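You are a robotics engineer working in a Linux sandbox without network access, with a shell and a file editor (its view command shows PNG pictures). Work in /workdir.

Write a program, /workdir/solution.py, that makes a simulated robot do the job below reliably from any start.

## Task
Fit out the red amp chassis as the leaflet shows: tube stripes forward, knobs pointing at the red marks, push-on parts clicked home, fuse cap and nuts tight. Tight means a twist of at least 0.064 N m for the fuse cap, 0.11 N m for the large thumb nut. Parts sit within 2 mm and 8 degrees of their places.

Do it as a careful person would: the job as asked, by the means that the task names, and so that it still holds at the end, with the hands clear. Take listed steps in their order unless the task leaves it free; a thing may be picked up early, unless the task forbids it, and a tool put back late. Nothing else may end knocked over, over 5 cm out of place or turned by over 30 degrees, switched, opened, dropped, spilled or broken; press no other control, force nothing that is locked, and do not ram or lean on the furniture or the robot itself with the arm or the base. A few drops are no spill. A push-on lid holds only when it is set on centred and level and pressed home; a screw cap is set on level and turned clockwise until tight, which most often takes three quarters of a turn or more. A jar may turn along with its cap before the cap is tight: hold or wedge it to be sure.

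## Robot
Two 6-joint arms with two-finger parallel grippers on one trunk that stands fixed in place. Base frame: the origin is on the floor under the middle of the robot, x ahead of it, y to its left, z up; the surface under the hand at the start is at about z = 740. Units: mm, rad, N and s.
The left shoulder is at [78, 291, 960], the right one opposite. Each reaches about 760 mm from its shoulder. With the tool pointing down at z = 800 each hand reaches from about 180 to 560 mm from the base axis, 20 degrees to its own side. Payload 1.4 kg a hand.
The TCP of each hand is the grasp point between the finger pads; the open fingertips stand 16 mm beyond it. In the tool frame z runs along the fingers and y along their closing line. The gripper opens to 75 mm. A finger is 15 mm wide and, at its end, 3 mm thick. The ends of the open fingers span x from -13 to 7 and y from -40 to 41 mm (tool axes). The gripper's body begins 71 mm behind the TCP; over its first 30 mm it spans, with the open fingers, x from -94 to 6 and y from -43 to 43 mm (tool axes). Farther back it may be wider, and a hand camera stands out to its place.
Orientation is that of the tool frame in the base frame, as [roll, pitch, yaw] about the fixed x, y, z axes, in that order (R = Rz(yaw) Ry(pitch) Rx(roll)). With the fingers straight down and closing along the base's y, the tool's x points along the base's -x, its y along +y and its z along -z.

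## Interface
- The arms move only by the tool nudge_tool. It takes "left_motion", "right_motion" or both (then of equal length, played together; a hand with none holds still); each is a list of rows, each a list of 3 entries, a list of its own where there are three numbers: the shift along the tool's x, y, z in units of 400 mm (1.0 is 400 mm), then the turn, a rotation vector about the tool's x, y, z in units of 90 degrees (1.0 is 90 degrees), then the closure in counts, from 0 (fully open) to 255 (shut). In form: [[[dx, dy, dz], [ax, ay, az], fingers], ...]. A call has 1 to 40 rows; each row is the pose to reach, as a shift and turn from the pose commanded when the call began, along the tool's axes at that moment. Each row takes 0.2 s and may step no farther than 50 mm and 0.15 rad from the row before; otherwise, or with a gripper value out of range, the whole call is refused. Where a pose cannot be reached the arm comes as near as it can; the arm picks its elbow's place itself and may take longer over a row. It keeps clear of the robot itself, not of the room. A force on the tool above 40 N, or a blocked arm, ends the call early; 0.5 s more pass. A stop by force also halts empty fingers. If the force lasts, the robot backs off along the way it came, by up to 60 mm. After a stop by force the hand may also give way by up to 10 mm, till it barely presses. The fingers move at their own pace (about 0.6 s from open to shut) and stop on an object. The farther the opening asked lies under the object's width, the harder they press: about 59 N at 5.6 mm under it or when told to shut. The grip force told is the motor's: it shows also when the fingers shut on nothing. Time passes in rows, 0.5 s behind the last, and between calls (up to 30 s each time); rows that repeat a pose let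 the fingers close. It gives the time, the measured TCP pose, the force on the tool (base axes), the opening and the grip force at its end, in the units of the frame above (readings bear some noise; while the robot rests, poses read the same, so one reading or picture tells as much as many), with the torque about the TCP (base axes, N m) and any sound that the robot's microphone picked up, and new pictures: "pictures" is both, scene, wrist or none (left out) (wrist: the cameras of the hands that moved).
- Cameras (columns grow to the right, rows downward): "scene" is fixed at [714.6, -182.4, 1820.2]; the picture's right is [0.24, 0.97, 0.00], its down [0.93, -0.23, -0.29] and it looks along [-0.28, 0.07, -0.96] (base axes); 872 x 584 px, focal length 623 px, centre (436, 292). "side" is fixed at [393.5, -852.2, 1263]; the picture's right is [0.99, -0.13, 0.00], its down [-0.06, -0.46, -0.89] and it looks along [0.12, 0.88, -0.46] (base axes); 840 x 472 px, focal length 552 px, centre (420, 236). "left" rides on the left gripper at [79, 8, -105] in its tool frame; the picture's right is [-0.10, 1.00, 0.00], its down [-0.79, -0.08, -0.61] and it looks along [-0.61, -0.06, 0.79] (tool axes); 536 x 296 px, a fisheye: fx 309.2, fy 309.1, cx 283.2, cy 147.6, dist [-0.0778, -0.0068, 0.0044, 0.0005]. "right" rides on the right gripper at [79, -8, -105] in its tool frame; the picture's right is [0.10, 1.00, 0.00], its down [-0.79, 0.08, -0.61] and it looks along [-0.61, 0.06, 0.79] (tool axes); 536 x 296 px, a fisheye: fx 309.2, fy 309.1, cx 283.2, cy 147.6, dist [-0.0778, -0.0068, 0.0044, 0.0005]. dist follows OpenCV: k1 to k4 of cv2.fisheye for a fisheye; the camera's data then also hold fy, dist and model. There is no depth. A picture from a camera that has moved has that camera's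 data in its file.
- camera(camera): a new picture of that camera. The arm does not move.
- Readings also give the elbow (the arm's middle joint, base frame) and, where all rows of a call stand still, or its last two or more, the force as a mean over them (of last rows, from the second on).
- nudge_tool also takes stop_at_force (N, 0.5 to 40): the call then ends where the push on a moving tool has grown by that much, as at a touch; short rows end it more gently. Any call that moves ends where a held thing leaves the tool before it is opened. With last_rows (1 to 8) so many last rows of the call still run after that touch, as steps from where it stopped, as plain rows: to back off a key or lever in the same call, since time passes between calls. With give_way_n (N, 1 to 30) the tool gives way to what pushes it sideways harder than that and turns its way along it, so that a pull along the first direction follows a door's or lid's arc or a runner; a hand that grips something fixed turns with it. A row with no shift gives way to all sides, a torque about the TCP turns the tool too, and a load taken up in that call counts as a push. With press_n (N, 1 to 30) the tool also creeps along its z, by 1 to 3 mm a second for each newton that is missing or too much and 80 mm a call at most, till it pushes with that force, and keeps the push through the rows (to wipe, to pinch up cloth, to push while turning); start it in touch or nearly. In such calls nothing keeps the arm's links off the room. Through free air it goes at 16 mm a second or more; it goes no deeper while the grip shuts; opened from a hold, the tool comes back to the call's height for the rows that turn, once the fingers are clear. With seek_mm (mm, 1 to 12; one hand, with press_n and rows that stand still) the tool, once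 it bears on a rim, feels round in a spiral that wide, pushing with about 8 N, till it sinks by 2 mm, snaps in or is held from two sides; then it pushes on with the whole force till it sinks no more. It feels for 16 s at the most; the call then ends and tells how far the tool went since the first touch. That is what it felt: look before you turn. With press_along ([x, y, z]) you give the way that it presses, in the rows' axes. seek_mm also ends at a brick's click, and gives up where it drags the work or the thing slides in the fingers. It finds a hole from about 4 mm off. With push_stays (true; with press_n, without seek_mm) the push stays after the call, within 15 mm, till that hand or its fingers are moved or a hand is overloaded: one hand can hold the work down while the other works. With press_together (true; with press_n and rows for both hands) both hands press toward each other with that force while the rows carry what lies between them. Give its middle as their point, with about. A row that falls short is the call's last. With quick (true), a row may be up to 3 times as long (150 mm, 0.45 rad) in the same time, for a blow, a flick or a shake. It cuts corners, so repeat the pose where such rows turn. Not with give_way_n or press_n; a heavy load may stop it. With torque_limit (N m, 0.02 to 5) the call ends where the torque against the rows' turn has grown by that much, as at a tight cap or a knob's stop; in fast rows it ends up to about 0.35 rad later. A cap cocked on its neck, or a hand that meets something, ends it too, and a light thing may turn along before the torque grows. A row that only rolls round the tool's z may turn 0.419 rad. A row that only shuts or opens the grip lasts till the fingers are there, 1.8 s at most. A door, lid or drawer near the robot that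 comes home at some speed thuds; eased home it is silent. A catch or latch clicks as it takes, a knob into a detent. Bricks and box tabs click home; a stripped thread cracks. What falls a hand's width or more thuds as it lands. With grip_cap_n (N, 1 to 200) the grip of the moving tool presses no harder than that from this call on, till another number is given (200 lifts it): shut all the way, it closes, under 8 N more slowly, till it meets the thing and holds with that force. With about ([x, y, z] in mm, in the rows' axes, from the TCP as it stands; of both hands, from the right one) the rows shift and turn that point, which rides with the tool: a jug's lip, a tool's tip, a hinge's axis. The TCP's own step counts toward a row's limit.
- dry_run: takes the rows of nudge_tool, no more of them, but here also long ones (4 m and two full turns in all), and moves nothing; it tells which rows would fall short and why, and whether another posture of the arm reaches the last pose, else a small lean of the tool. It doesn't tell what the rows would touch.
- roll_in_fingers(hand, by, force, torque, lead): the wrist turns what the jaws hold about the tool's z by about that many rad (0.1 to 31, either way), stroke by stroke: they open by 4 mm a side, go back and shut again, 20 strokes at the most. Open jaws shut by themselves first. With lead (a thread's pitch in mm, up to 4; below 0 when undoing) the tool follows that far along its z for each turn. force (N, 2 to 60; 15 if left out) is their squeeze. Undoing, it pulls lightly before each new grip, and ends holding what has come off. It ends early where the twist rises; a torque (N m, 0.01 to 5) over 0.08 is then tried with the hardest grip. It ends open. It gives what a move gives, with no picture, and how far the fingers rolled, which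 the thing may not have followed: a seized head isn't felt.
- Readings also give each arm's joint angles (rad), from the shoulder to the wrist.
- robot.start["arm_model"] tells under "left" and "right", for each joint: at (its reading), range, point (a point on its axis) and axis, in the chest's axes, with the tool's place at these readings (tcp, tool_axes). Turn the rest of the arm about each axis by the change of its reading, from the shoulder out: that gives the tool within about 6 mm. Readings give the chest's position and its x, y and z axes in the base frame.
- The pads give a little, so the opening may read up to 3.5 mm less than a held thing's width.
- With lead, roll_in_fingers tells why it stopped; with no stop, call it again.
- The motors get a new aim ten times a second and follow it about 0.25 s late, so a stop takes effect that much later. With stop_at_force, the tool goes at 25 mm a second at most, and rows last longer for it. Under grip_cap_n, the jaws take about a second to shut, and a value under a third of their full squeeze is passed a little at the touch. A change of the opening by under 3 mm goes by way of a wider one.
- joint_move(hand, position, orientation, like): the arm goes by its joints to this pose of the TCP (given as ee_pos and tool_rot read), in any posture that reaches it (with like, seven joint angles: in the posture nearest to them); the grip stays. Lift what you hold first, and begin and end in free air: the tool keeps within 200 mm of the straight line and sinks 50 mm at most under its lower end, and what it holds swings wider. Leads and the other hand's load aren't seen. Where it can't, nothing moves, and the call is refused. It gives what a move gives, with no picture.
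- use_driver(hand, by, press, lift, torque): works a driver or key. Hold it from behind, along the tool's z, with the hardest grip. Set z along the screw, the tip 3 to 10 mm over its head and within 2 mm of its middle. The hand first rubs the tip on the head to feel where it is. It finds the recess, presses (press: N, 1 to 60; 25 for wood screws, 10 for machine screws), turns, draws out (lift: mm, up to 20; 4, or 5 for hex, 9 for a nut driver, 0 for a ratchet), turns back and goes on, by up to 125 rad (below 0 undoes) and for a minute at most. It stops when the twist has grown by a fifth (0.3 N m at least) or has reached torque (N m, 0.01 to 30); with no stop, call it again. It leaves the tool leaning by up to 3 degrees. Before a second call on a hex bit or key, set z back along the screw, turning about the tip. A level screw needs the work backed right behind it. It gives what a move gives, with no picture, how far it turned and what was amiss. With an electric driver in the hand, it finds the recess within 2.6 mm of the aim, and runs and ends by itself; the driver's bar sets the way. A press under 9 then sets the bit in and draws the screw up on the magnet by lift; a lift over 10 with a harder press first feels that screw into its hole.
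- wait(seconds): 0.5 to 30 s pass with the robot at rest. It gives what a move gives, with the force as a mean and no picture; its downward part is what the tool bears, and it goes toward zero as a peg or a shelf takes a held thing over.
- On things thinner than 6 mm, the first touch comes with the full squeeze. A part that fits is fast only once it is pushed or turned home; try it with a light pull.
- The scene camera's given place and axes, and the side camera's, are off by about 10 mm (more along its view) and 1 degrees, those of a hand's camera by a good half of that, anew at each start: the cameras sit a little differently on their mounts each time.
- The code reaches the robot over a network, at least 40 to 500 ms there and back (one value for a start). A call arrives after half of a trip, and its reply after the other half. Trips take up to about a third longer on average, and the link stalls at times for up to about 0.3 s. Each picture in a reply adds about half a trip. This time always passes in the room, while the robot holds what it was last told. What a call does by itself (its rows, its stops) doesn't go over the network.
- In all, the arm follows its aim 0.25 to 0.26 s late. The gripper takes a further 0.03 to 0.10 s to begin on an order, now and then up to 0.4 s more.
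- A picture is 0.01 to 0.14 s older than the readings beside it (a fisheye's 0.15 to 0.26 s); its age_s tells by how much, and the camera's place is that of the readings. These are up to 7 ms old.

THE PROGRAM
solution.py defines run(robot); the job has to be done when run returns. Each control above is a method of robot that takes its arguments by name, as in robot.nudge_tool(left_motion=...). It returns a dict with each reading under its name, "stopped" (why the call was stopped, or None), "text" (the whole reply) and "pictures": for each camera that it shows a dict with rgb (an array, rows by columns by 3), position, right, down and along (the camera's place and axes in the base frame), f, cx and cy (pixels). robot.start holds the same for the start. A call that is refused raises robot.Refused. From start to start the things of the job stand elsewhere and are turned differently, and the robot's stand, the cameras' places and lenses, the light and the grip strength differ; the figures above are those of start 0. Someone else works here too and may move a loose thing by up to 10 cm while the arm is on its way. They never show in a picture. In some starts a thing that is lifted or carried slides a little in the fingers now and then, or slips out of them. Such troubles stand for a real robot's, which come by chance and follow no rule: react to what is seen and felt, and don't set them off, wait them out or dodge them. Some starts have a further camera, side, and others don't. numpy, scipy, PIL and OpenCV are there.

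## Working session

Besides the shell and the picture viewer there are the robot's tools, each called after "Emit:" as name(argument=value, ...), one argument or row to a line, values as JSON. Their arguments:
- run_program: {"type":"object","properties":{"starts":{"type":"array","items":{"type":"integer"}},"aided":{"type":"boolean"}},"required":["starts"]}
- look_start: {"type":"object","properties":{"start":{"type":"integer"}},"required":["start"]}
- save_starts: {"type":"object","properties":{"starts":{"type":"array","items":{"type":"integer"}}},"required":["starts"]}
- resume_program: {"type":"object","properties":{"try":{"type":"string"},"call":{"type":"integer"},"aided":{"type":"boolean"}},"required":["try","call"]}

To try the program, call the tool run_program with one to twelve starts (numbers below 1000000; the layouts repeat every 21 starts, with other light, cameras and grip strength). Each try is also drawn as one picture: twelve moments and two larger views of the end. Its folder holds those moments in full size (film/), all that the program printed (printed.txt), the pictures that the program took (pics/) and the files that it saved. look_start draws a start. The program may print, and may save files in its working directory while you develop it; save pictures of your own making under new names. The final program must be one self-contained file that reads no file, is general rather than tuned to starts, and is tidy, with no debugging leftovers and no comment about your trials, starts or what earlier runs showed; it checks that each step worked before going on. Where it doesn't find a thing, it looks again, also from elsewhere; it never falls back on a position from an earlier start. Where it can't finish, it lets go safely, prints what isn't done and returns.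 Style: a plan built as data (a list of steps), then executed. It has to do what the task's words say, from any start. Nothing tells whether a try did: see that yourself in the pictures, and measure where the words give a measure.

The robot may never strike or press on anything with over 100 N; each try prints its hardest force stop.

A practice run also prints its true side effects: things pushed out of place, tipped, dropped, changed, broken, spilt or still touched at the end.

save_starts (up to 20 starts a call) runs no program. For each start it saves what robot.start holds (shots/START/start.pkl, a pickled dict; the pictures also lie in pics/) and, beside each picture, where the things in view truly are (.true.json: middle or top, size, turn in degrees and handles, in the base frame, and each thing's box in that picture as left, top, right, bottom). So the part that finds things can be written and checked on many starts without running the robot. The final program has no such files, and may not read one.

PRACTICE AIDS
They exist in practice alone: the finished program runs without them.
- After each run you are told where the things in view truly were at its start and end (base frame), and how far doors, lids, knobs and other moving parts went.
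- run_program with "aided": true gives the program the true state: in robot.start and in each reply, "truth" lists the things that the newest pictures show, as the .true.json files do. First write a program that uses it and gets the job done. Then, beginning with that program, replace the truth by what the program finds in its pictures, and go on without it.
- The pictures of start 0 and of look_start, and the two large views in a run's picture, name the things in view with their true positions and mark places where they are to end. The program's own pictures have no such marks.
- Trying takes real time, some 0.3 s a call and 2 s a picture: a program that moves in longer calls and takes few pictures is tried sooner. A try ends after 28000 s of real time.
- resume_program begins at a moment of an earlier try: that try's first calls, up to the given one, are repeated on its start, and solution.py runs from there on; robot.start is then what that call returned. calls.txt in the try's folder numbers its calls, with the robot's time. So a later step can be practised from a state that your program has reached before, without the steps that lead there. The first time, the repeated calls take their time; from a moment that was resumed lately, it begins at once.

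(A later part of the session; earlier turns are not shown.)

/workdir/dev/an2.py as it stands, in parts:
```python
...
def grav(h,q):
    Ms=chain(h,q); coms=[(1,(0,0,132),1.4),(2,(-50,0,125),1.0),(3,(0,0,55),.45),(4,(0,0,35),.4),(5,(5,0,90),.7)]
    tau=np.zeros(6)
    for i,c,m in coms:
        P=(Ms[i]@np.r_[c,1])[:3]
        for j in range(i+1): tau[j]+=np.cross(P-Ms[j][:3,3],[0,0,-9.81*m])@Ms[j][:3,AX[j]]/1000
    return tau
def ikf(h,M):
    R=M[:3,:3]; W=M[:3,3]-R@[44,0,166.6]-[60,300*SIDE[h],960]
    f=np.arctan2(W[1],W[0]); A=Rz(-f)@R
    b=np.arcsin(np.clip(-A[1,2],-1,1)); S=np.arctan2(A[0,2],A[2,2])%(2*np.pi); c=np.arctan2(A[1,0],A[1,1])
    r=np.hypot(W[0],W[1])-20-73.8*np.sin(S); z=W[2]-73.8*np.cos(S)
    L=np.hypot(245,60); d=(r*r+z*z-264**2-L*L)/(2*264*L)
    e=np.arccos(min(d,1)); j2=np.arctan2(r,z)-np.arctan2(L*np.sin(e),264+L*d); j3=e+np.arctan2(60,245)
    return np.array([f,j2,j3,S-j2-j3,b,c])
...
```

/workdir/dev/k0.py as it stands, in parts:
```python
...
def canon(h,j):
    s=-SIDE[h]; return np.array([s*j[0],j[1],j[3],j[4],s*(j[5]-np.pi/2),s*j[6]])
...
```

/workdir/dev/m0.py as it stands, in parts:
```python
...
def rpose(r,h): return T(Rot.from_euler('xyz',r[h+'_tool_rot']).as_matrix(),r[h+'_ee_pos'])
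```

```bash
cd /workdir; cat dev/e0.py dev/ba2.py dev/m0.py
```

```text
from g0 import *
COL=dict(red=(110,35,28),cream=(190,175,115),white=(205,190,150),brown=(105,58,32),mat=(85,88,88),ring=(175,115,58),wood=(185,150,90),black=(25,22,18),mark=(190,40,25),ink=(90,80,55),side=(120,108,80),dside=(60,35,22),rside=(110,70,32),hole=(45,28,15),dred=(70,20,15),steel=(150,135,105))
def lg(c): return np.log(np.asarray(c,np.float32)+12)
def pack(P,Tn,B,a,b,w=0):
    P=np.atleast_2d(P); n=len(P); o=np.zeros((n,13)); o[:,:3]=P; o[:,3:6]=Tn; o[:,6:9]=B; o[:,9:12]=lg(COL[a])-lg(COL[b]); o[:,12]=w; return o
def seg(p,q,B,a,b,step=6,w=0):
    p,q=np.array(p,float),np.array(q,float); l=np.linalg.norm(q-p); n=max(1,int(round(l/step))); t=(np.arange(n)+.5)/n
    return pack(p+t[:,None]*(q-p),(q-p)/l,B,a,b,w)
def circ(x,y,z,r,a,b,n=20):
    t=np.arange(n)*2*np.pi/n; u=np.c_[np.cos(t),np.sin(t),0*t]
    return pack([x,y,z]+r*u,np.c_[-u[:,1],u[:,0],0*t],-u,a,b)
def prep(p):
    if not hasattr(p,'L'): p.L=lg(p.rgb); p.Lb=cv2.GaussianBlur(p.L,(0,0),2); p.Ls=cv2.GaussianBlur(p.L,(0,0),0.6)
def at(I,uv):
    sh=uv.shape[:-1]; u=uv.reshape(len(uv),-1,2).astype(np.float32)
    return cv2.remap(I,u,None,cv2.INTER_LINEAR,borderMode=cv2.BORDER_REPLICATE).reshape(sh+I.shape[2:])
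def frame(p,S,M):
    u=p.px(S[:,:3],M); t=p.px(S[:,:3]+S[:,3:6]*.2,M)-u; b=(p.px(S[:,:3]+S[:,6:9]*.2,M)-u)*5
    n=np.c_[-t[:,1],t[:,0]]; n/=np.linalg.norm(n,axis=1,keepdims=True)+1e-9; k=(n*b).sum(1); n*=np.sign(k)[:,None]
    return u,n,np.abs(k)
def fingermask(p,h):
    m=np.zeros(p.rgb.shape[:2],np.uint8)
    if p.k is None: return m
    for s in(1,-1):
        for poly in ([(7,37,16),(-6,37,16),(-50,37,-28),(-94,37,-50),(-94,37,-71),(7,37,-71),(7,41,16),(7,60,-35),(7,66,-60),(-50,60,-40)],[(8,0,-60),(8,66,-60),(-94,66,-60),(-94,0,-60),(8,0,-90),(8,66,-90)]):
            u=p.px(np.array(poly)*[1,s,1],CAM[h]); cv2.fillConvexPoly(m,cv2.convexHull(u.astype(np.int32)),1)
    m=cv2.dilate(m,np.ones((41,41),np.uint8))
    return cv2.dilate(m&(p.rgb.max(2)<85)&(p.rgb[...,0]<p.rgb[...,1]*1.35),np.ones((7,7),np.uint8))
def visible(p,S,M):
    u,n,k=frame(p,S,M); H,W=p.rgb.shape[:2]
    ok=(u[:,0]>3)&(u[:,0]<W-4)&(u[:,1]>3)&(u[:,1]<H-4)&((S[:,:3]-M[:3,3])@M[:3,2]>20)&(k>0.25)
    ui=np.clip(u,0,[W-1,H-1]).astype(int); return ok&(p.mask[ui[:,1],ui[:,0]]==0)
def coarse(p,S,rng=48):
    prep(p); best=(-1,None); S=S[S[:,12]==0]
    S=S[(S[:,:3]-p.M[:3,3])@p.M[:3,2]>20]
    g=np.arange(-rng,rng+1,4.)/p.f; H,W=p.rgb.shape[:2]
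    u,n,k=frame(p,S,p.M); X=(S[:,:3]-p.M[:3,3])@p.M[:3,:3]; d=S[:,9:12]/(S[:,9:12]**2).sum(1,keepdims=True)
    w=np.array(np.meshgrid(g,g,np.arange(-6,6.1,1.5)*D if p.k is not None else [-D,0,D])).reshape(3,-1).T; R=Rot.from_rotvec(w).as_matrix()
    U=p.cpx(np.einsum('ni,kij->knj',X,R))
    r=((at(p.Lb,U+3*n)-at(p.Lb,U-3*n))*d).sum(-1); ok=(U[...,0]>0)&(U[...,0]<W)&(U[...,1]>0)&(U[...,1]<H)
    sc=(np.clip(r,0,.7)*ok).sum(1); p.M=p.M@T(R[sc.argmax()])
def match(p,S,M,L):
    u,n,k=frame(p,S,M); t=np.arange(-L-4,L+4.01,.5); pr=at(p.Ls,u[:,None]+t[None,:,None]*n[:,None])
    d=S[:,9:12]; m=np.linalg.norm(d,axis=1); v=(pr*(d/m[:,None]**2)[:,None]).sum(-1)
    step=v[:,10:-6]-v[:,6:-10]; wide=(S[:,12]*k>2.2)[:,None]
    ridge=v[:,8:-8]-np.where(wide,np.maximum(v[:,:-16],v[:,16:])*.5+.25*(v[:,:-16]+v[:,16:]),.5*(v[:,4:-12]+v[:,12:-4]))
    ridge=np.where(wide,(v[:,7:-9]+v[:,9:-7]+v[:,8:-8])/3-.5*(v[:,:-16]+v[:,16:]),ridge)
    r=np.where(S[:,12:13]>0,ridge,step); t=t[8:-8]
    pk=(r[:,1:-1]>=r[:,:-2])&(r[:,1:-1]>r[:,2:]); sc=np.where(pk,np.minimum(r[:,1:-1],.5)*(1-.5*(t[1:-1]/L)**2),-1); j=sc.argmax(1)+1; i=np.arange(len(S))
    a,b,c=r[i,j-1],r[i,j],r[i,j+1]; off=t[j]+.25*(a-c)/np.minimum(a-2*b+c,-1e-6)
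    return u+off[:,None]*n,n,np.where(sc.max(1)>.08,np.minimum(b/.3,1),0)
def exp6(x): return T(Rot.from_rotvec(x[:3]).as_matrix(),x[3:])
def refine(p,S0,Ls=(8,6,4,3,2,2)):
    prep(p)
    for L in Ls:
        S=S0[visible(p,S0,p.M)]
        if len(S)<10: return 0,0,9
        q,n,w=match(p,S,p.M,L)
        for it in range(4):
            f=lambda x:((p.px(S[:,:3],p.M@exp6(x))-q)*n).sum(1)
            r=f(np.zeros(6)); J=np.array([(f(e*1e-4)-r)/1e-4 for e in np.eye(6)]).T; W=w/(1+(r/(L*.2))**2)
            E=inv(p.M0)@p.M; x0=np.r_[Rot.from_matrix(E[:3,:3]).as_rotvec(),E[:3,3]]; Pr=np.diag(1/np.r_[[.06]*3,[10.]*3]**2)*(L*.5)**2
            p.M=p.M@exp6(-np.linalg.solve(J.T@(J*W[:,None])+Pr,J.T@(W*r)+Pr@x0))
    g=(w>0)&(np.abs(r)<1); return len(S),int(g.sum()),float(np.sqrt(np.sum(r[g]**2)/max(1,g.sum())))
def draw(p,S,s=3,M=None):
    M=p.M if M is None else M
    im=cv2.resize(p.rgb[:,:,::-1],None,fx=s,fy=s,interpolation=cv2.INTER_CUBIC)
    for u in (p.px(S[visible(p,S,M),:3],M)+.5)*s-.5: cv2.circle(im,(int(u[0]*16),int(u[1]*16)),16,(0,255,0),-1,cv2.LINE_AA,4)
    return im
import os; os.environ['OPENBLAS_NUM_THREADS']='1'
from e0 import *
import sys; sys.path.insert(0,'/workdir/tools'); from truth import things
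G=dict(zt=806.,px0=-93.,px1=-43.,py=166.,sx=-10.,o1=8.,o2=-47.,o3=-104.,zo=821.,ro=18.,ro3=18.,n1=137.,n2=90.,zn=818.,rn=13.,zr=766.,rr=20.,ri=10.,kx=-68.,k1=110.,k2=50.,k3=-10.,ta=27.,tr=19.5,tw=3.5,tl=7.,mo0=-29.,mo1=-39.,mn0=-25.,mn1=-35.,rh=8.7,rk=4.2,rx=50.,ry1=-235.,ry2=-310.,rx3=-25.,qx=30.,qy=300.,qz=759.,qr=14.,qi=6.5,mx0=-210.,mx1=110.,my=360.,df=0.,dcx=0.,dcy=0.,dk=0.)
def model(G,c=(510,-5)):
    g=type('g',(),G); z=g.zt; S=[]
    S+=[seg((g.px0,-160,z),(g.px0,160,z),(1,0,0),'cream','red',8),seg((g.px1,-160,z),(g.px1,160,z),(-1,0,0),'cream','red',8)]
    S+=[seg((-90,s*g.py,z),(-46,s*g.py,z),(0,-s,0),'cream','red',4) for s in(1,-1)]
    S+=[circ(g.sx,y,g.zo,g.ro,'white','dside') for y in(g.o1,g.o2)]+[circ(g.sx,y,g.zn,g.rn,'white','dside') for y in(g.n1,g.n2)]
    for y in(g.o1,g.o2,g.o3):
        S+=[circ(g.sx,y,g.zo,g.rk,'black','white',8)[[0,1,2,3,5,6,7]]]
        for a in np.arange(8)*45*D+22.5*D:
            for b in(0,1): S+=[pack([g.sx+g.rh*np.cos(a),y+g.rh*np.sin(a),g.zo],(b,1-b,0),(1-b,b,0),'ink','white',1.2)]
    for y,a,b in[(y,g.mo0,g.mo1) for y in(g.o1,g.o2,g.o3)]+[(y,g.mn0,g.mn1) for y in(g.n1,g.n2)]:
        S+=[pack([[x,y,z] for x in(-30,-32,-34)],(1,0,0),(0,1,0),'white','red',1.6),pack([b,y,z],(0,1,0),(1,0,0),'white','red')]
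    for y in(g.k1,g.k2,g.k3):
        for i in(-5,-4,-3,-2,-1,1,2,3,4,5):
            a=i*g.ta*D; u=np.array([np.cos(a),np.sin(a),0]); S+=[pack(np.array([g.kx,y,z])+g.tr*u,u,(-u[1],u[0],0),'ink','cream',.4)]
        for s in(1,-1):
            p,q=np.array((g.px1,y+s*g.tw,z)),np.array((g.px1-g.tl,y,z)); S+=[pack([p+(q-p)*t for t in(.3,.6)],(q-p)/8,(0,-s,0),'mark','cream')]
    for x,y in[(g.rx,g.ry1),(g.rx,g.ry2),(g.rx3,g.ry2)]: S+=[circ(x,y,g.zr,g.ri,'hole','ring',12),circ(x,y,g.zr,g.rr,'ring','rside',12)]
    S+=[circ(g.qx,g.qy,g.qz,g.qi,'hole','ring',8),circ(g.qx,g.qy,g.qz,g.qr,'ring','rside',12)]
    S+=[pack([(x,y,749) for y in range(-350,351,20)],(0,1,0),(s,0,0),'mat','wood') for x,s in((g.mx0,1),(g.mx1,-1))]+[pack([(x,s*g.my,749) for x in range(-200,101,15)],(1,0,0),(0,-s,0),'mat','wood') for s in(1,-1)]
    S=np.vstack(S); S[:,:2]+=c; return S
if __name__=='__main__':
    L=pickle.load(open('../runs/004_start0/log.pkl','rb')); P=[]; M4=pickle.load(open('/tmp/M4.pkl','rb'))
    for k in M4:
        p=Pic(L[k]['pic']); p.mask=fingermask(p,L[k]['cam']); p.M=M4[k]; p.ch=(510,-5); p.n=k; P.append(p)
    for s in [0,2,6,10,12,14,18,20,21,26,27,33,39,36,5,16]:
        st=pickle.load(open(f'../shots/{s}/start.pkl','rb')); c=things(s)[0]['centre'][:2]
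        for n in('scene','side','left','right'):
            p=Pic(st['pictures'][n]); p.mask=fingermask(p,n); p.ch=c; p.n=(s,n); S=model(G,c); coarse(p,S,48 if p.k is not None else 28); r=refine(p,S)
            if r[1]>100 and r[1]>.4*r[0]: P.append(p); del p.L,p.Lb; p.L=None
    print(len(P)); K=list(G); k0=np.array([-0.0778,-0.0068,0.0044,0.0005])
    def intr(p,G):
        if p.k is not None: p.f=309.2+G['df']; p.c=np.array([283.2+G['dcx'],147.6+G['dcy']]); p.k=k0+[G['dk']*.01,0,0,0]
    for L in(4,3,3,2,2,2,2,2):
        H=np.eye(len(K))*1e-3; b=np.zeros(len(K)); Ms=[model(G,(0,0))]+[model({**G,k:G[k]+.01},(0,0)) for k in K]; tot=[]
        for k in('mx0','mx1','my'): H[K.index(k),K.index(k)]=1e4
        for p in P:
            intr(p,G); o=np.r_[p.ch,0]; S0=model(G,p.ch); refine(p,S0,(L,)); v=visible(p,S0,p.M); S=S0[v]; q,n,w=match(p,S,p.M,L)
            f=lambda X,M:((p.px(X,M)-q)*n).sum(1); r=f(S[:,:3],p.M)
            Jp=np.array([(f(S[:,:3],p.M@exp6(e*1e-4))-r)/1e-4 for e in np.eye(6)]).T; Jg=[]
            for k,m in zip(K,Ms[1:]): intr(p,{**G,k:G[k]+.01}); Jg.append((f(m[v,:3]+o,p.M)-r)/.01)
            intr(p,G); Jg=np.array(Jg).T; W=w/(1+(r/(L*.2))**2)*(1 if isinstance(p.n,int) else .3)
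            A=inv(Jp.T@(Jp*W[:,None])+np.eye(6)*1e-3); B=Jg.T@(Jp*W[:,None]); H+=Jg.T@(Jg*W[:,None])-B@A@B.T; b+=Jg.T@(W*r)-B@A@(Jp.T@(W*r)); tot+=list(r[(w>0)&(abs(r)<1)])
        for k,d in zip(K,np.linalg.solve(H,b)): G[k]-=d
        print(len(tot),np.std(tot))
    print({k:round(float(v),2) for k,v in G.items()}); print(dict(zip(K,(np.sqrt(np.diag(inv(H)))*.4).round(2).tolist())))
    pickle.dump((G,{p.n:p.M for p in P}),open('/tmp/ba2.pkl','wb'))
    cv2.imwrite('../v/a.png',np.vstack([draw(P[i],model(G),3) for i in(0,4)]))
import os; os.environ['OPENBLAS_NUM_THREADS']='1'
from e0 import *
import ba2
np.set_printoptions(suppress=True,precision=2,linewidth=170)
GEO={**ba2.G,**{'zt':807.6,'px0':-94,'px1':-41.5,'py':165.2,'sx':-9.9,'o1':8,'o2':-46,'o3':-103,'zo':822.2,'ro':16.8,'n1':138,'n2':90,'zn':819.2,'rn':11.85,'zr':767,'rr':18.9,'ri':10,'kx':-68,'k1':110,'k2':50,'k3':-10,'ta':26.8,'tr':20,'tw':4.2,'tl':7.4,'mo1':-37.2,'mn1':-34.3,'rh':8.73,'rk':3.6,'rx':49.8,'ry1':-234.7,'ry2':-309.4,'rx3':-25,'qz':761,'qr':13.8,'qi':6.7}}
CAM.update({h:T(np.array([[-0.0975*s,-0.787,-0.6092],[0.9952,-0.0771*s,-0.0597*s],[0,-0.6121,0.7908]]),(79.2,7.74*s,-105.2)) for h,s in SIDE.items()})
for h in CAM: u,_,v=np.linalg.svd(CAM[h][:3,:3]); CAM[h][:3,:3]=u@v
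COL['fing']=(45,42,32); COL['bg']=(150,130,90)
def fmodel(hw=37.5):
    S=[]; hw+=.33
    for s in(1,-1):
        P=np.array([(6,hw+23.2,-49.4),(6,hw+7.3,-11),(6,hw+2.55,16),(6,hw,16),(-6.9,hw,16),(-38,hw,-28)])*[1,s,1]
        for a,b,B,n in[(0,1,(0,-s,0),10),(1,2,(0,-s,0),8),(4,5,(1,0,0),14),(3,4,(0,s,0),3)]:
            t=(np.arange(n)+.7)/(n+.4); S.append(pack(P[a]+t[:,None]*(P[b]-P[a]),(P[b]-P[a])/np.linalg.norm(P[b]-P[a]),B,'fing','bg'))
        S.append(pack([P[3]*.5+P[2]*.5]*3,(0,1,0),(0,0,-1),'fing','bg'))
    return np.vstack(S)
def log6(E): return np.r_[Rot.from_matrix(E[:3,:3]).as_rotvec(),E[:3,3]]
def mount(pic,h,hw=37.5):
    p=Pic(pic); prep(p); p.mask=np.zeros(p.rgb.shape[:2],np.uint8); S=fmodel(hw); g=np.arange(-14,14.1,1.5); t=np.array(np.meshgrid(g,g,np.arange(-21,22,3))).reshape(3,-1).T
    u,n,k=frame(p,S,CAM[h]); U=p.cpx(((S[:,:3]-CAM[h][:3,3])@CAM[h][:3,:3])[None]-t[:,None])
    sc=np.clip((at(p.Lb,U-3*n)-at(p.Lb,U+3*n)).mean(-1),-.2,.5).sum(1); M=CAM[h]@T(p=t[sc.argmax()]); PR=np.diag(1/np.r_[[.006]*3,[6.]*3]**2)*.3**2
    for Lx in(6,4,3,2,2):
        q,n,w=match(p,S,M,Lx); w*=visible(p,S,M)
        for _ in range(3):
            f=lambda M:((p.px(S[:,:3],M)-q)*n).sum(1); r=f(M); J=np.array([(f(M@exp6(e*1e-4))-r)/1e-4 for e in np.eye(6)]).T; W=w/(1+(r/(Lx*.25))**2)
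            M=M@exp6(-inv(J.T@(J*W[:,None])+PR)@(J.T@(W*r)+PR@log6(inv(CAM[h])@M)))
    return M
def rpose(r,h): return T(Rot.from_euler('xyz',r[h+'_tool_rot']).as_matrix(),r[h+'_ee_pos'])
```

```bash
cd /workdir; cat dev/x0.py dev/an2.py solution.py; cat dev/mock.py mock.py 2>/dev/null
```

```text
from m0 import *
from scipy.optimize import least_squares
import re
def ikf(h,M):
    R=M[:3,:3]; W=M[:3,3]-R@[44,0,166.6]-[60,300*SIDE[h],960]
    f=np.arctan2(W[1],W[0]); A=Rz(-f)@R
    b=np.arcsin(np.clip(-A[1,2],-1,1)); S=np.arctan2(A[0,2],A[2,2])%(2*np.pi); c=np.arctan2(A[1,0],A[1,1])
    r=np.hypot(W[0],W[1])-20-73.8*np.sin(S); z=W[2]-73.8*np.cos(S)
    L=np.hypot(245,60); d=(r*r+z*z-264**2-L*L)/(2*264*L)
    e=np.arccos(min(d,1)); j2=np.arctan2(r,z)-np.arctan2(L*np.sin(e),264+L*d); j3=e+np.arctan2(60,245)
    return np.array([f,j2,j3,S-j2-j3,b,c])
def startno(): return int(re.search(r'start(\d+)',os.getcwd()).group(1))
class X(Bot):
    def __init__(s,robot):
        super().__init__(robot); s.T0={}
        for t in robot.start['truth']: s.T0.setdefault(t['name'],[]).append(t)
        s.c=np.array(s.T0['amp chassis'][0]['centre'][:2]+[0]); s.S=ba2.model(GEO,s.c[:2]); s.x={h:np.zeros(12) for h in SIDE}; s.obs={h:[] for h in SIDE}; s.C=dict(CAM); s.E={h:np.eye(4) for h in SIDE}
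    def camof(s,h,q,x=None):
        x=s.x[h] if x is None else x
        return fk(h,q+x[:6]*D)@s.C[h]@exp6(x[6:]*[D,D,D,1,1,1])
    def true(s,h): return s.E[h]@s.camof(h,ikf(h,s.pose(h)))@inv(s.C[h])
    def toread(s,h,M):
        x=s.x[h]; return fk(h,ikf(h,inv(s.E[h])@M@s.C[h]@inv(exp6(x[6:]*[D,D,D,1,1,1]))@inv(s.C[h]))-x[:6]*D)
    def locate(s,h,tag='',first=False):
        pic=s.shot(h,tag); p=Pic(pic); q=ikf(h,p.M0@inv(CAM[h])); p.M0=s.camof(h,q); p.M=p.M0.copy(); p.mask=fingermask(p,h)
        if first: coarse(p,s.S)
        r=refine(p,s.S); s.log[-1].update(M=p.M,C=s.C[h],fit=r); return p,q,r
    def fix(s,h,tag=''):
        p,q,r=s.locate(h,tag)
        if r[1]>60: s.E[h]=T(p=(p.M@inv(s.C[h])-p.M0@inv(s.C[h]))[:3,3])
        return s.log[-1]['truth']
    def calib(s,h):
        k=SIDE[h]; pics=[]; s.C[h]=mount(s.r.start['pictures'][h],h)
        for t,d,y,pi in[((-50,90),300,0,10),((-50,60),280,-75,15),((-50,60),260,-30,30),((-70,140),300,40,10)]:
            M=view(h,s.c+[t[0],t[1]*k,807],d,y*k,pi)
            if not s.joints(h,M): continue
            p,q,r=s.locate(h,'cal',True)
            if r[1]>120: s.obs[h].append((q,p.M))
        f=lambda x:np.r_[np.ravel([log6(inv(s.camof(h,q,x))@M)/[.2*D,.2*D,.2*D,1,1,1] for q,M in s.obs[h]]),x/([3]*6+[.4]*3+[1.5]*3)]
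        s.x[h]=least_squares(f,np.zeros(12)).x
    def to(s,h,M,safe=1000): s.E[h]=np.eye(4); return s.go(h,s.toread(h,M),safe)
    def lin(s,h,M,**kw): return s.line(h,s.toread(h,M),**kw)
    def settle(s,h,M,amp=.6):
        q=ikf(h,s.toread(h,M)); v=np.array([1,1,-1.3,1.5,2,3])*D*amp
        s.rows(h,[fk(h,q+v*a) for a in(1,-.8,.64,-.5,.38,-.27,.18,-.1,0)])
    def fine(s,h,M,n=3,tol=.5):
        Rr=s.toread(h,M); s.line(h,Rr)
        for i in range(n):
            e=Rr[:3,3]-s.pose(h)[:3,3]
            if np.linalg.norm(e)<tol: break
            s.line(h,T(p=e*.8)@s.cmd[h])
    def close(s,h,g=255,**kw): s.rows(h,[s.cmd[h]],grip=g,**kw); return s.last[h+'_opening'],s.last[h+'_finger_force']
    def opento(s,h,w): s.close(h,int(np.clip(255*(1-w/75),0,255)))
    def info(s,h,tag=''):
        r=s.last; extra=[l for l in r['text'].split('\n') if not re.match(r'(left|right)_|chest|time_s|(left|right) joints allow',l)]
        print(tag,'t%.0f'%r['time_s'],(s.true(h)[:3,3]-s.c).round(1),'F',r[h+'_ft_force'],'Tz',r[h+'_wrist_torque'][2],'o',r[h+'_opening'],*extra)
    def tr(s,T_,name,near):
        c=[t for t in T_ if name in t['name']]
        if not c: return None
        t=min(c,key=lambda t:np.linalg.norm(np.array(t['centre'])-near)); return t
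    def show(s,h,name,tag=''):
        T_=s.fix(h,tag); P=s.true(h)[:3,3]; t=s.tr(T_,name,P)
        print(' ',len(s.log)-1,tag,'tcp',(P-s.c).round(1),'part',None if t is None else (np.array(t['centre'])-s.c,t['yaw'],t['tilt']),'fit',s.log[-1]['fit'][1]); return t
    def pick(s,h,p,yaw,pitch,w,cap=25,up=60):
        M=tool(p,yaw,pitch); s.opento(h,w+24); s.to(h,T(p=(0,0,up))@M); s.lin(h,M,step=20); s.fine(h,M); o=s.close(h,grip_cap_n=cap); G=s.true(h); s.lin(h,T(p=(0,0,up))@M,step=20); print('picked',o,(G[:3,3]-p).round(1)); return G
from m0 import *
from scipy.optimize import least_squares
out=pickle.load(open('/tmp/an1.pkl','rb'))
def chain(h,q):
    Ms=[T(Rz(q[0]),(60,300*SIDE[h],960))]
    for E in (T(Ry(q[1]),(20,0,0)),T(Ry(q[2]),(0,0,264)),T(Ry(q[3]),(-60,0,245)),T(Rx(q[4]),(0,0,73.8)),T(Rz(q[5]))): Ms.append(Ms[-1]@E)
    return Ms
AX=[2,1,1,1,0,2]
def grav(h,q):
    Ms=chain(h,q); coms=[(1,(0,0,132),1.4),(2,(-50,0,125),1.0),(3,(0,0,55),.45),(4,(0,0,35),.4),(5,(5,0,90),.7)]
    tau=np.zeros(6)
    for i,c,m in coms:
        P=(Ms[i]@np.r_[c,1])[:3]
        for j in range(i+1): tau[j]+=np.cross(P-Ms[j][:3,3],[0,0,-9.81*m])@Ms[j][:3,AX[j]]/1000
    return tau
def ikf(h,M):
    R=M[:3,:3]; W=M[:3,3]-R@[44,0,166.6]-[60,300*SIDE[h],960]
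    f=np.arctan2(W[1],W[0]); A=Rz(-f)@R
    b=np.arcsin(np.clip(-A[1,2],-1,1)); S=np.arctan2(A[0,2],A[2,2])%(2*np.pi); c=np.arctan2(A[1,0],A[1,1])
    r=np.hypot(W[0],W[1])-20-73.8*np.sin(S); z=W[2]-73.8*np.cos(S)
    L=np.hypot(245,60); d=(r*r+z*z-264**2-L*L)/(2*264*L)
    e=np.arccos(min(d,1)); j2=np.arctan2(r,z)-np.arctan2(L*np.sin(e),264+L*d); j3=e+np.arctan2(60,245)
    return np.array([f,j2,j3,S-j2-j3,b,c])
if __name__=='__main__':
  for key in[(0,'left'),(6,'right')]:
    C,R=out[key]; h=key[1]; qp=None
    for x in R[:20]:
        q=ikf(h,x['Mr']); qt=ikf(h,x['Mt']); print(x['tag'],(q/D).round(),((qt-q)/D).round(1),grav(h,q).round(2)[1:],np.sign(q-qp).astype(int) if qp is not None else '',(x['Ml']-x['Mr'])[:3,3].round(1)); qp=q
import sys; sys.path.insert(0,'/workdir/dev')
from x0 import *
def run(robot):
    b=X(robot); R=[]; rng=np.random.default_rng(0)
    def rec(h,tag): R.append(dict(h=h,tag=tag,cmd=b.cmd[h].copy(),r={k:v for k,v in b.last.items() if k!='pictures'},n=len(b.log)))
    try:
      for h in ('right','left'):
        o='right' if h=='left' else 'left'; k=SIDE[h]
        b.go(o,tool((250,SIDE[o]*420,1000))); b.calib(h)
        M=tool(b.c+[-60,k*100,950],-k*20,20); b.to(h,M); q=ikf(h,b.cmd[h])
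        for a in list(range(0,10))+list(range(10,-10,-1))+list(range(-10,1)):
            b.rows(h,[fk(h,q+a*.1*D*np.array([1,1,-1,2,2,2]))]); rec(h,'tri')
        v=np.array([1,1,-1.3,1.5,2,3])*D
        for name,seq in (('none',[0]),('a',[.6,-.5,.4,-.3,.23,-.16,.1,-.06,0]),('b',[.6,.6,-.45,-.45,.33,.33,-.24,-.24,.17,.17,-.1,-.1,0]),('c',[1.2,-1,.85,-.7,.58,-.47,.37,-.28,.2,-.13,.07,0])):
            for i in range(5):
                q1=q+rng.normal(0,.5,6)*D
                b.rows(h,[fk(h,q1+v*a) for a in seq]); b.locate(h,name); rec(h,name)
        b.close(h)
        for yaw,pitch in((0,0),(-k*40,35)):
            M=tool(b.c+[-118,k*(95 if pitch==0 else 0),807+18],yaw,pitch) if 0 else tool(b.c+[-72,k*150 if k>0 else -45,807+18],yaw*.3,pitch)
            b.to(h,M,950); rec(h,'pre')
            for d in ([0,0,-4],[0,0,-8],[0,0,-14],[0,0,-22],[0,0,-30],[-6,0,-30],[0,6,-30],[0,-6,-30],[0,0,-14],[0,0,0]):
                b.lin(h,T(p=d)@M); rec(h,'push')
            for w in([.06,0,0],[-.06,0,0],[0,0,.1],[0,0,-.1],[0,.06,0],[0,-.06,0]):
                b.lin(h,T(p=[0,0,-24])@M@T(Rot.from_rotvec(w).as_matrix())); rec(h,'push')
            b.lin(h,M)
        b.opento(h,75); b.go(h,tool((300,k*200,1000)))
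    finally: b.save(); pickle.dump(R,open('R.pkl','wb'))
"""kinematics-only stand-in, to catch Python errors: python3 mock.py START"""
import sys,os,pickle,runpy,copy; sys.path.insert(0,'/workdir/dev'); sys.path.insert(0,'/workdir/tools')
from k0 import *
from truth import things
class Robot:
    class Refused(Exception): pass
    def __init__(s,n):
        s.start=pickle.load(open(f'/workdir/shots/{n%21}/start.pkl','rb')); s.start['truth']=things(n%21); s.r={k:v for k,v in s.start.items() if k!='pictures'}
        s.M={h:T(Rot.from_euler('xyz',s.r[h+'_tool_rot']).as_matrix(),s.r[h+'_ee_pos']) for h in SIDE}
    def nudge_tool(s,**k):
        for h in SIDE:
            rows=k.get(h+'_motion')
            if not rows: continue
            assert 1<=len(rows)<=40; P=np.eye(4)
            for d,a,g in rows:
                E=T(Rot.from_rotvec(np.array(a)*np.pi/2).as_matrix(),np.array(d)*400); F=inv(P)@E; P=E
                assert np.linalg.norm(F[:3,3])<=50 and Rot.from_matrix(F[:3,:3]).magnitude()<=.15 and 0<=g<=255,'row'
            s.M[h]=s.M[h]@E; s.r[h+'_ee_pos']=s.M[h][:3,3].tolist(); s.r[h+'_tool_rot']=Rot.from_matrix(s.M[h][:3,:3]).as_euler('xyz').tolist(); s.r[h+'_opening']=75*(1-g/255); s.r['time_s']+=.6+.2*len(rows)
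            if ik(h,s.M[h]) is None: print('MOCK unreachable',h,s.M[h][:3,3].round())
        return dict(s.r)
    def wait(s,**k): return dict(s.r)
    def roll_in_fingers(s,**k): return dict(s.r)
    def camera(s,camera):
        p=dict(s.start['pictures'][camera])
        if camera in SIDE: C=s.M[camera]@CAM[camera]; p.update(position=C[:3,3],right=C[:3,0],down=C[:3,1],along=C[:3,2]); p['rgb']=p['rgb']*0+100
        return dict(pictures={camera:p},truth=s.start['truth'],text='',stopped=None)
n=int(sys.argv[1]); os.makedirs(f'/tmp/m_start{n}',exist_ok=True); os.chdir(f'/tmp/m_start{n}')
runpy.run_path('/workdir/solution.py')['run'](Robot(n))
```

```bash
cd /workdir; cat > dev/an8.py <<'E'
from an2 import *
for s in (4,6,13):
    R=pickle.load(open(f'../runs/008_start{s}/R.pkl','rb'))
    for h in ('right','left'):
        print(s,h)
        tri=[x for x in R if x['h']==h and x['tag']=='tri']
        e=np.array([(canon(h,x['r'][h+'_joint angles'])-ikf(h,x['cmd']))/D for x in tri])
        e2=np.array([(ikf(h,rpose(x['r'],h))-ikf(h,x['cmd']))/D for x in tri])
        print(' up',e[9],' dn',e[29],' mid',(e[9]+e[29])/2,' half',(e[29]-e[9])/2, 'grav',grav(h,ikf(h,tri[0]['cmd'])))
        for tag in('none','a','b','c'):
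            X=[x for x in R if x['h']==h and x['tag']==tag]
            e=np.array([(canon(h,x['r'][h+'_joint angles'])-ikf(h,x['cmd']))/D for x in X]); p=np.array([(rpose(x['r'],h)-x['cmd'])[:3,3] for x in X])
            print(' ',tag,e.mean(0),e.std(0),p.mean(0),p.std(0))
E
cd dev; python3 an8.py; cat ../runs/008_start4/calls.txt | tail -50
```

```text
4 right
 up [-0.04 -0.05  0.02  0.04 -0.35 -0.16]  dn [-0.08  0.26 -0.06  0.15 -0.01 -0.06]  mid [-0.06  0.11 -0.02  0.09 -0.18 -0.11]  half [-0.02  0.16 -0.04  0.05  0.17  0.05] grav [ 0.    7.87  5.68  0.54 -0.05 -0.  ]
  none [-0.08 -0.06  0.05  0.02 -0.04 -0.01] [0.14 0.27 0.19 0.24 0.07 0.18] [-0.03 -0.33  0.19] [1.52 1.04 2.19]
  a [ 0.05 -0.03  0.11 -0.15  0.11  0.04] [0.05 0.13 0.1  0.09 0.06 0.06] [-0.12  0.19 -0.18] [0.4  0.45 0.65]
  b [-0.08 -0.02  0.06 -0.06 -0.07 -0.05] [0.11 0.11 0.12 0.22 0.11 0.07] [ 0.14 -0.14 -0.01] [0.47 0.58 0.54]
  c [ 0.01 -0.06  0.05 -0.01  0.07  0.06] [0.04 0.07 0.14 0.18 0.09 0.07] [-0.14 -0.23  0.22] [0.26 0.22 0.51]
4 left
 up [-0.34 -0.22  0.11 -0.22 -0.28 -0.04]  dn [ 0.03  0.26 -0.14  0.46  0.06  0.23]  mid [-0.15  0.02 -0.01  0.12 -0.11  0.09]  half [ 0.18  0.24 -0.13  0.34  0.17  0.14] grav [ 0.    6.23  5.64  0.53  0.05 -0.  ]
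  none [-0.19 -0.15  0.21 -0.05 -0.01 -0.15] [0.18 0.24 0.28 0.13 0.16 0.15] [-1.19 -0.55 -0.18] [1.68 0.83 2.35]
  a [ 0.02  0.02  0.08 -0.01  0.08  0.08] [0.03 0.13 0.06 0.11 0.12 0.09] [-0.44  0.12 -0.25] [0.37 0.4  0.59]
  b [-0.11  0.02 -0.02 -0.04 -0.12 -0.15] [0.07 0.09 0.08 0.11 0.1  0.13] [-0.07 -0.32  0.18] [0.35 0.35 0.2 ]
  c [-0.09 -0.03  0.03  0.04 -0.03 -0.02] [0.05 0.13 0.09 0.06 0.07 0.07] [-0.61 -0.06 -0.03] [0.24 0.24 0.33]
6 right
 up [-0.11 -0.4   0.42 -0.46 -0.31 -0.12]  dn [ 0.26  0.43 -0.17  0.05  0.48  0.27]  mid [ 0.07  0.01  0.12 -0.21  0.08  0.07]  half [ 0.18  0.41 -0.3   0.25  0.4   0.2 ] grav [ 0.    7.49  5.74  0.61 -0.   -0.  ]
  none [-0.08 -0.09  0.12 -0.05  0.02 -0.03] [0.1  0.27 0.2  0.2  0.02 0.11] [-0.12 -0.61 -0.13] [1.45 0.88 2.24]
  a [ 0.02 -0.01  0.24 -0.19  0.01  0.05] [0.05 0.06 0.09 0.08 0.04 0.08] [-0.3   0.03 -0.8 ] [0.43 0.11 0.36]
  b [ 0.01 -0.07  0.22 -0.26  0.06 -0.04] [0.05 0.07 0.1  0.09 0.07 0.12] [ 0.05 -0.1  -0.65] [0.24 0.27 0.3 ]
  c [ 0.06 -0.1   0.26 -0.13  0.02  0.07] [0.05 0.05 0.07 0.09 0.06 0.06] [-0.87  0.13 -0.58] [0.39 0.22 0.25]
6 left
 up [-0.12 -0.39  0.39 -0.28  0.01 -0.16]  dn [ 0.31  0.15  0.08 -0.    0.57  0.23]  mid [ 0.1  -0.12  0.23 -0.14  0.29  0.03]  half [ 0.21  0.27 -0.16  0.14  0.28  0.2 ] grav [ 0.    8.88  5.75  0.61  0.09 -0.  ]
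  none [-0.02 -0.08  0.13  0.17  0.24 -0.1 ] [0.27 0.24 0.18 0.17 0.21 0.08] [-1.4  -0.04 -0.27] [1.47 1.29 2.4 ]
  a [ 0.08  0.09 -0.1   0.23  0.25 -0.1 ] [0.02 0.15 0.2  0.15 0.09 0.09] [-0.7   0.12 -0.16] [0.26 0.21 0.61]
  b [ 0.07  0.08 -0.01  0.06  0.19 -0.2 ] [0.08 0.03 0.09 0.1  0.08 0.08] [-0.33 -0.06 -0.33] [0.19 0.27 0.33]
  c [ 0.09  0.1  -0.12  0.21  0.16 -0.05] [0.06 0.07 0.14 0.11 0.13 0.12] [-0.45  0.25 -0.09] [0.36 0.21 0.29]
13 right
 up [-0.09 -0.37  0.07  0.02  0.01  0.02]  dn [ 0.22  0.34 -0.12  0.24  0.4   0.24]  mid [ 0.07 -0.01 -0.02  0.13  0.21  0.13]  half [ 0.16  0.36 -0.1   0.11  0.2   0.11] grav [ 0.   10.35  5.6   0.47 -0.07  0.  ]
  none [-0.05 -0.13  0.13  0.07 -0.02  0.01] [0.22 0.23 0.17 0.32 0.07 0.15] [-0.3  -0.66  0.49] [1.63 1.24 2.6 ]
  a [ 0.01 -0.16  0.29 -0.08  0.06  0.1 ] [0.05 0.18 0.21 0.26 0.07 0.06] [-0.69 -0.36 -0.03] [0.34 0.22 0.56]
  b [-0.01 -0.16  0.1   0.1   0.01 -0.09] [0.05 0.13 0.22 0.11 0.1  0.1 ] [-0.46 -0.62  0.74] [0.36 0.51 0.69]
  c [ 0.03 -0.15  0.14  0.01  0.01  0.02] [0.06 0.12 0.18 0.09 0.05 0.06] [-0.77 -0.15  0.46] [0.28 0.37 0.31]
13 left
 up [ 0.35 -0.44  0.43  0.22  0.03  0.34]  dn [0.66 0.04 0.12 0.84 0.65 0.9 ]  mid [ 0.51 -0.2   0.27  0.53  0.34  0.62]  half [ 0.16  0.24 -0.16  0.31  0.31  0.28] grav [ 0.    6.48  5.72  0.6  -0.01 -0.  ]
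  none [ 0.43 -0.31  0.37  0.39  0.08  0.48] [0.19 0.19 0.21 0.15 0.11 0.11] [-2.25  3.59 -0.29] [1.58 0.96 2.23]
  a [ 0.52 -0.29  0.38  0.38  0.19  0.52] [0.1  0.1  0.23 0.1  0.12 0.1 ] [-2.18  3.97 -0.57] [0.58 0.45 0.49]
  b [ 0.54 -0.32  0.3   0.43  0.06  0.48] [0.1  0.08 0.09 0.16 0.13 0.14] [-2.06  4.19 -0.08] [0.55 0.29 0.6 ]
  c [ 0.53 -0.31  0.44  0.32  0.2   0.51] [0.06 0.04 0.07 0.11 0.1  0.08] [-2.01  3.97 -0.5 ] [0.2  0.2  0.49]
231 246.1 s camera
232 249.2 s nudge_tool
233 249.2 s camera
234 252.3 s nudge_tool
235 252.3 s camera
236 253.5 s nudge_tool
237 254.3 s nudge_tool
238 255.7 s nudge_tool
239 257.0 s nudge_tool
240 257.8 s nudge_tool
241 258.5 s nudge_tool
242 259.3 s nudge_tool
243 260.0 s nudge_tool
244 260.8 s nudge_tool
245 261.5 s nudge_tool
246 262.3 s nudge_tool
247 263.0 s nudge_tool
248 263.8 s nudge_tool
249 264.5 s nudge_tool
250 265.3 s nudge_tool
251 266.1 s nudge_tool
252 266.8 s nudge_tool
253 267.8 s nudge_tool
254 268.5 s nudge_tool
255 269.3 s nudge_tool
256 270.0 s nudge_tool
257 271.4 s nudge_tool
258 272.9 s nudge_tool
259 274.3 s nudge_tool
260 275.1 s nudge_tool
261 275.8 s nudge_tool
262 276.6 s nudge_tool
263 277.7 s nudge_tool
264 278.6 s nudge_tool
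265 279.4 s nudge_tool
266 280.1 s nudge_tool
267 281.2 s nudge_tool
268 282.1 s nudge_tool
269 282.9 s nudge_tool
270 283.8 s nudge_tool
271 284.8 s nudge_tool
272 285.8 s nudge_tool
273 287.1 s nudge_tool
274 288.0 s nudge_tool
275 289.0 s nudge_tool
276 289.7 s nudge_tool
277 290.9 s nudge_tool
278 292.4 s nudge_tool
279 294.0 s nudge_tool
280 294.8 s nudge_tool
```

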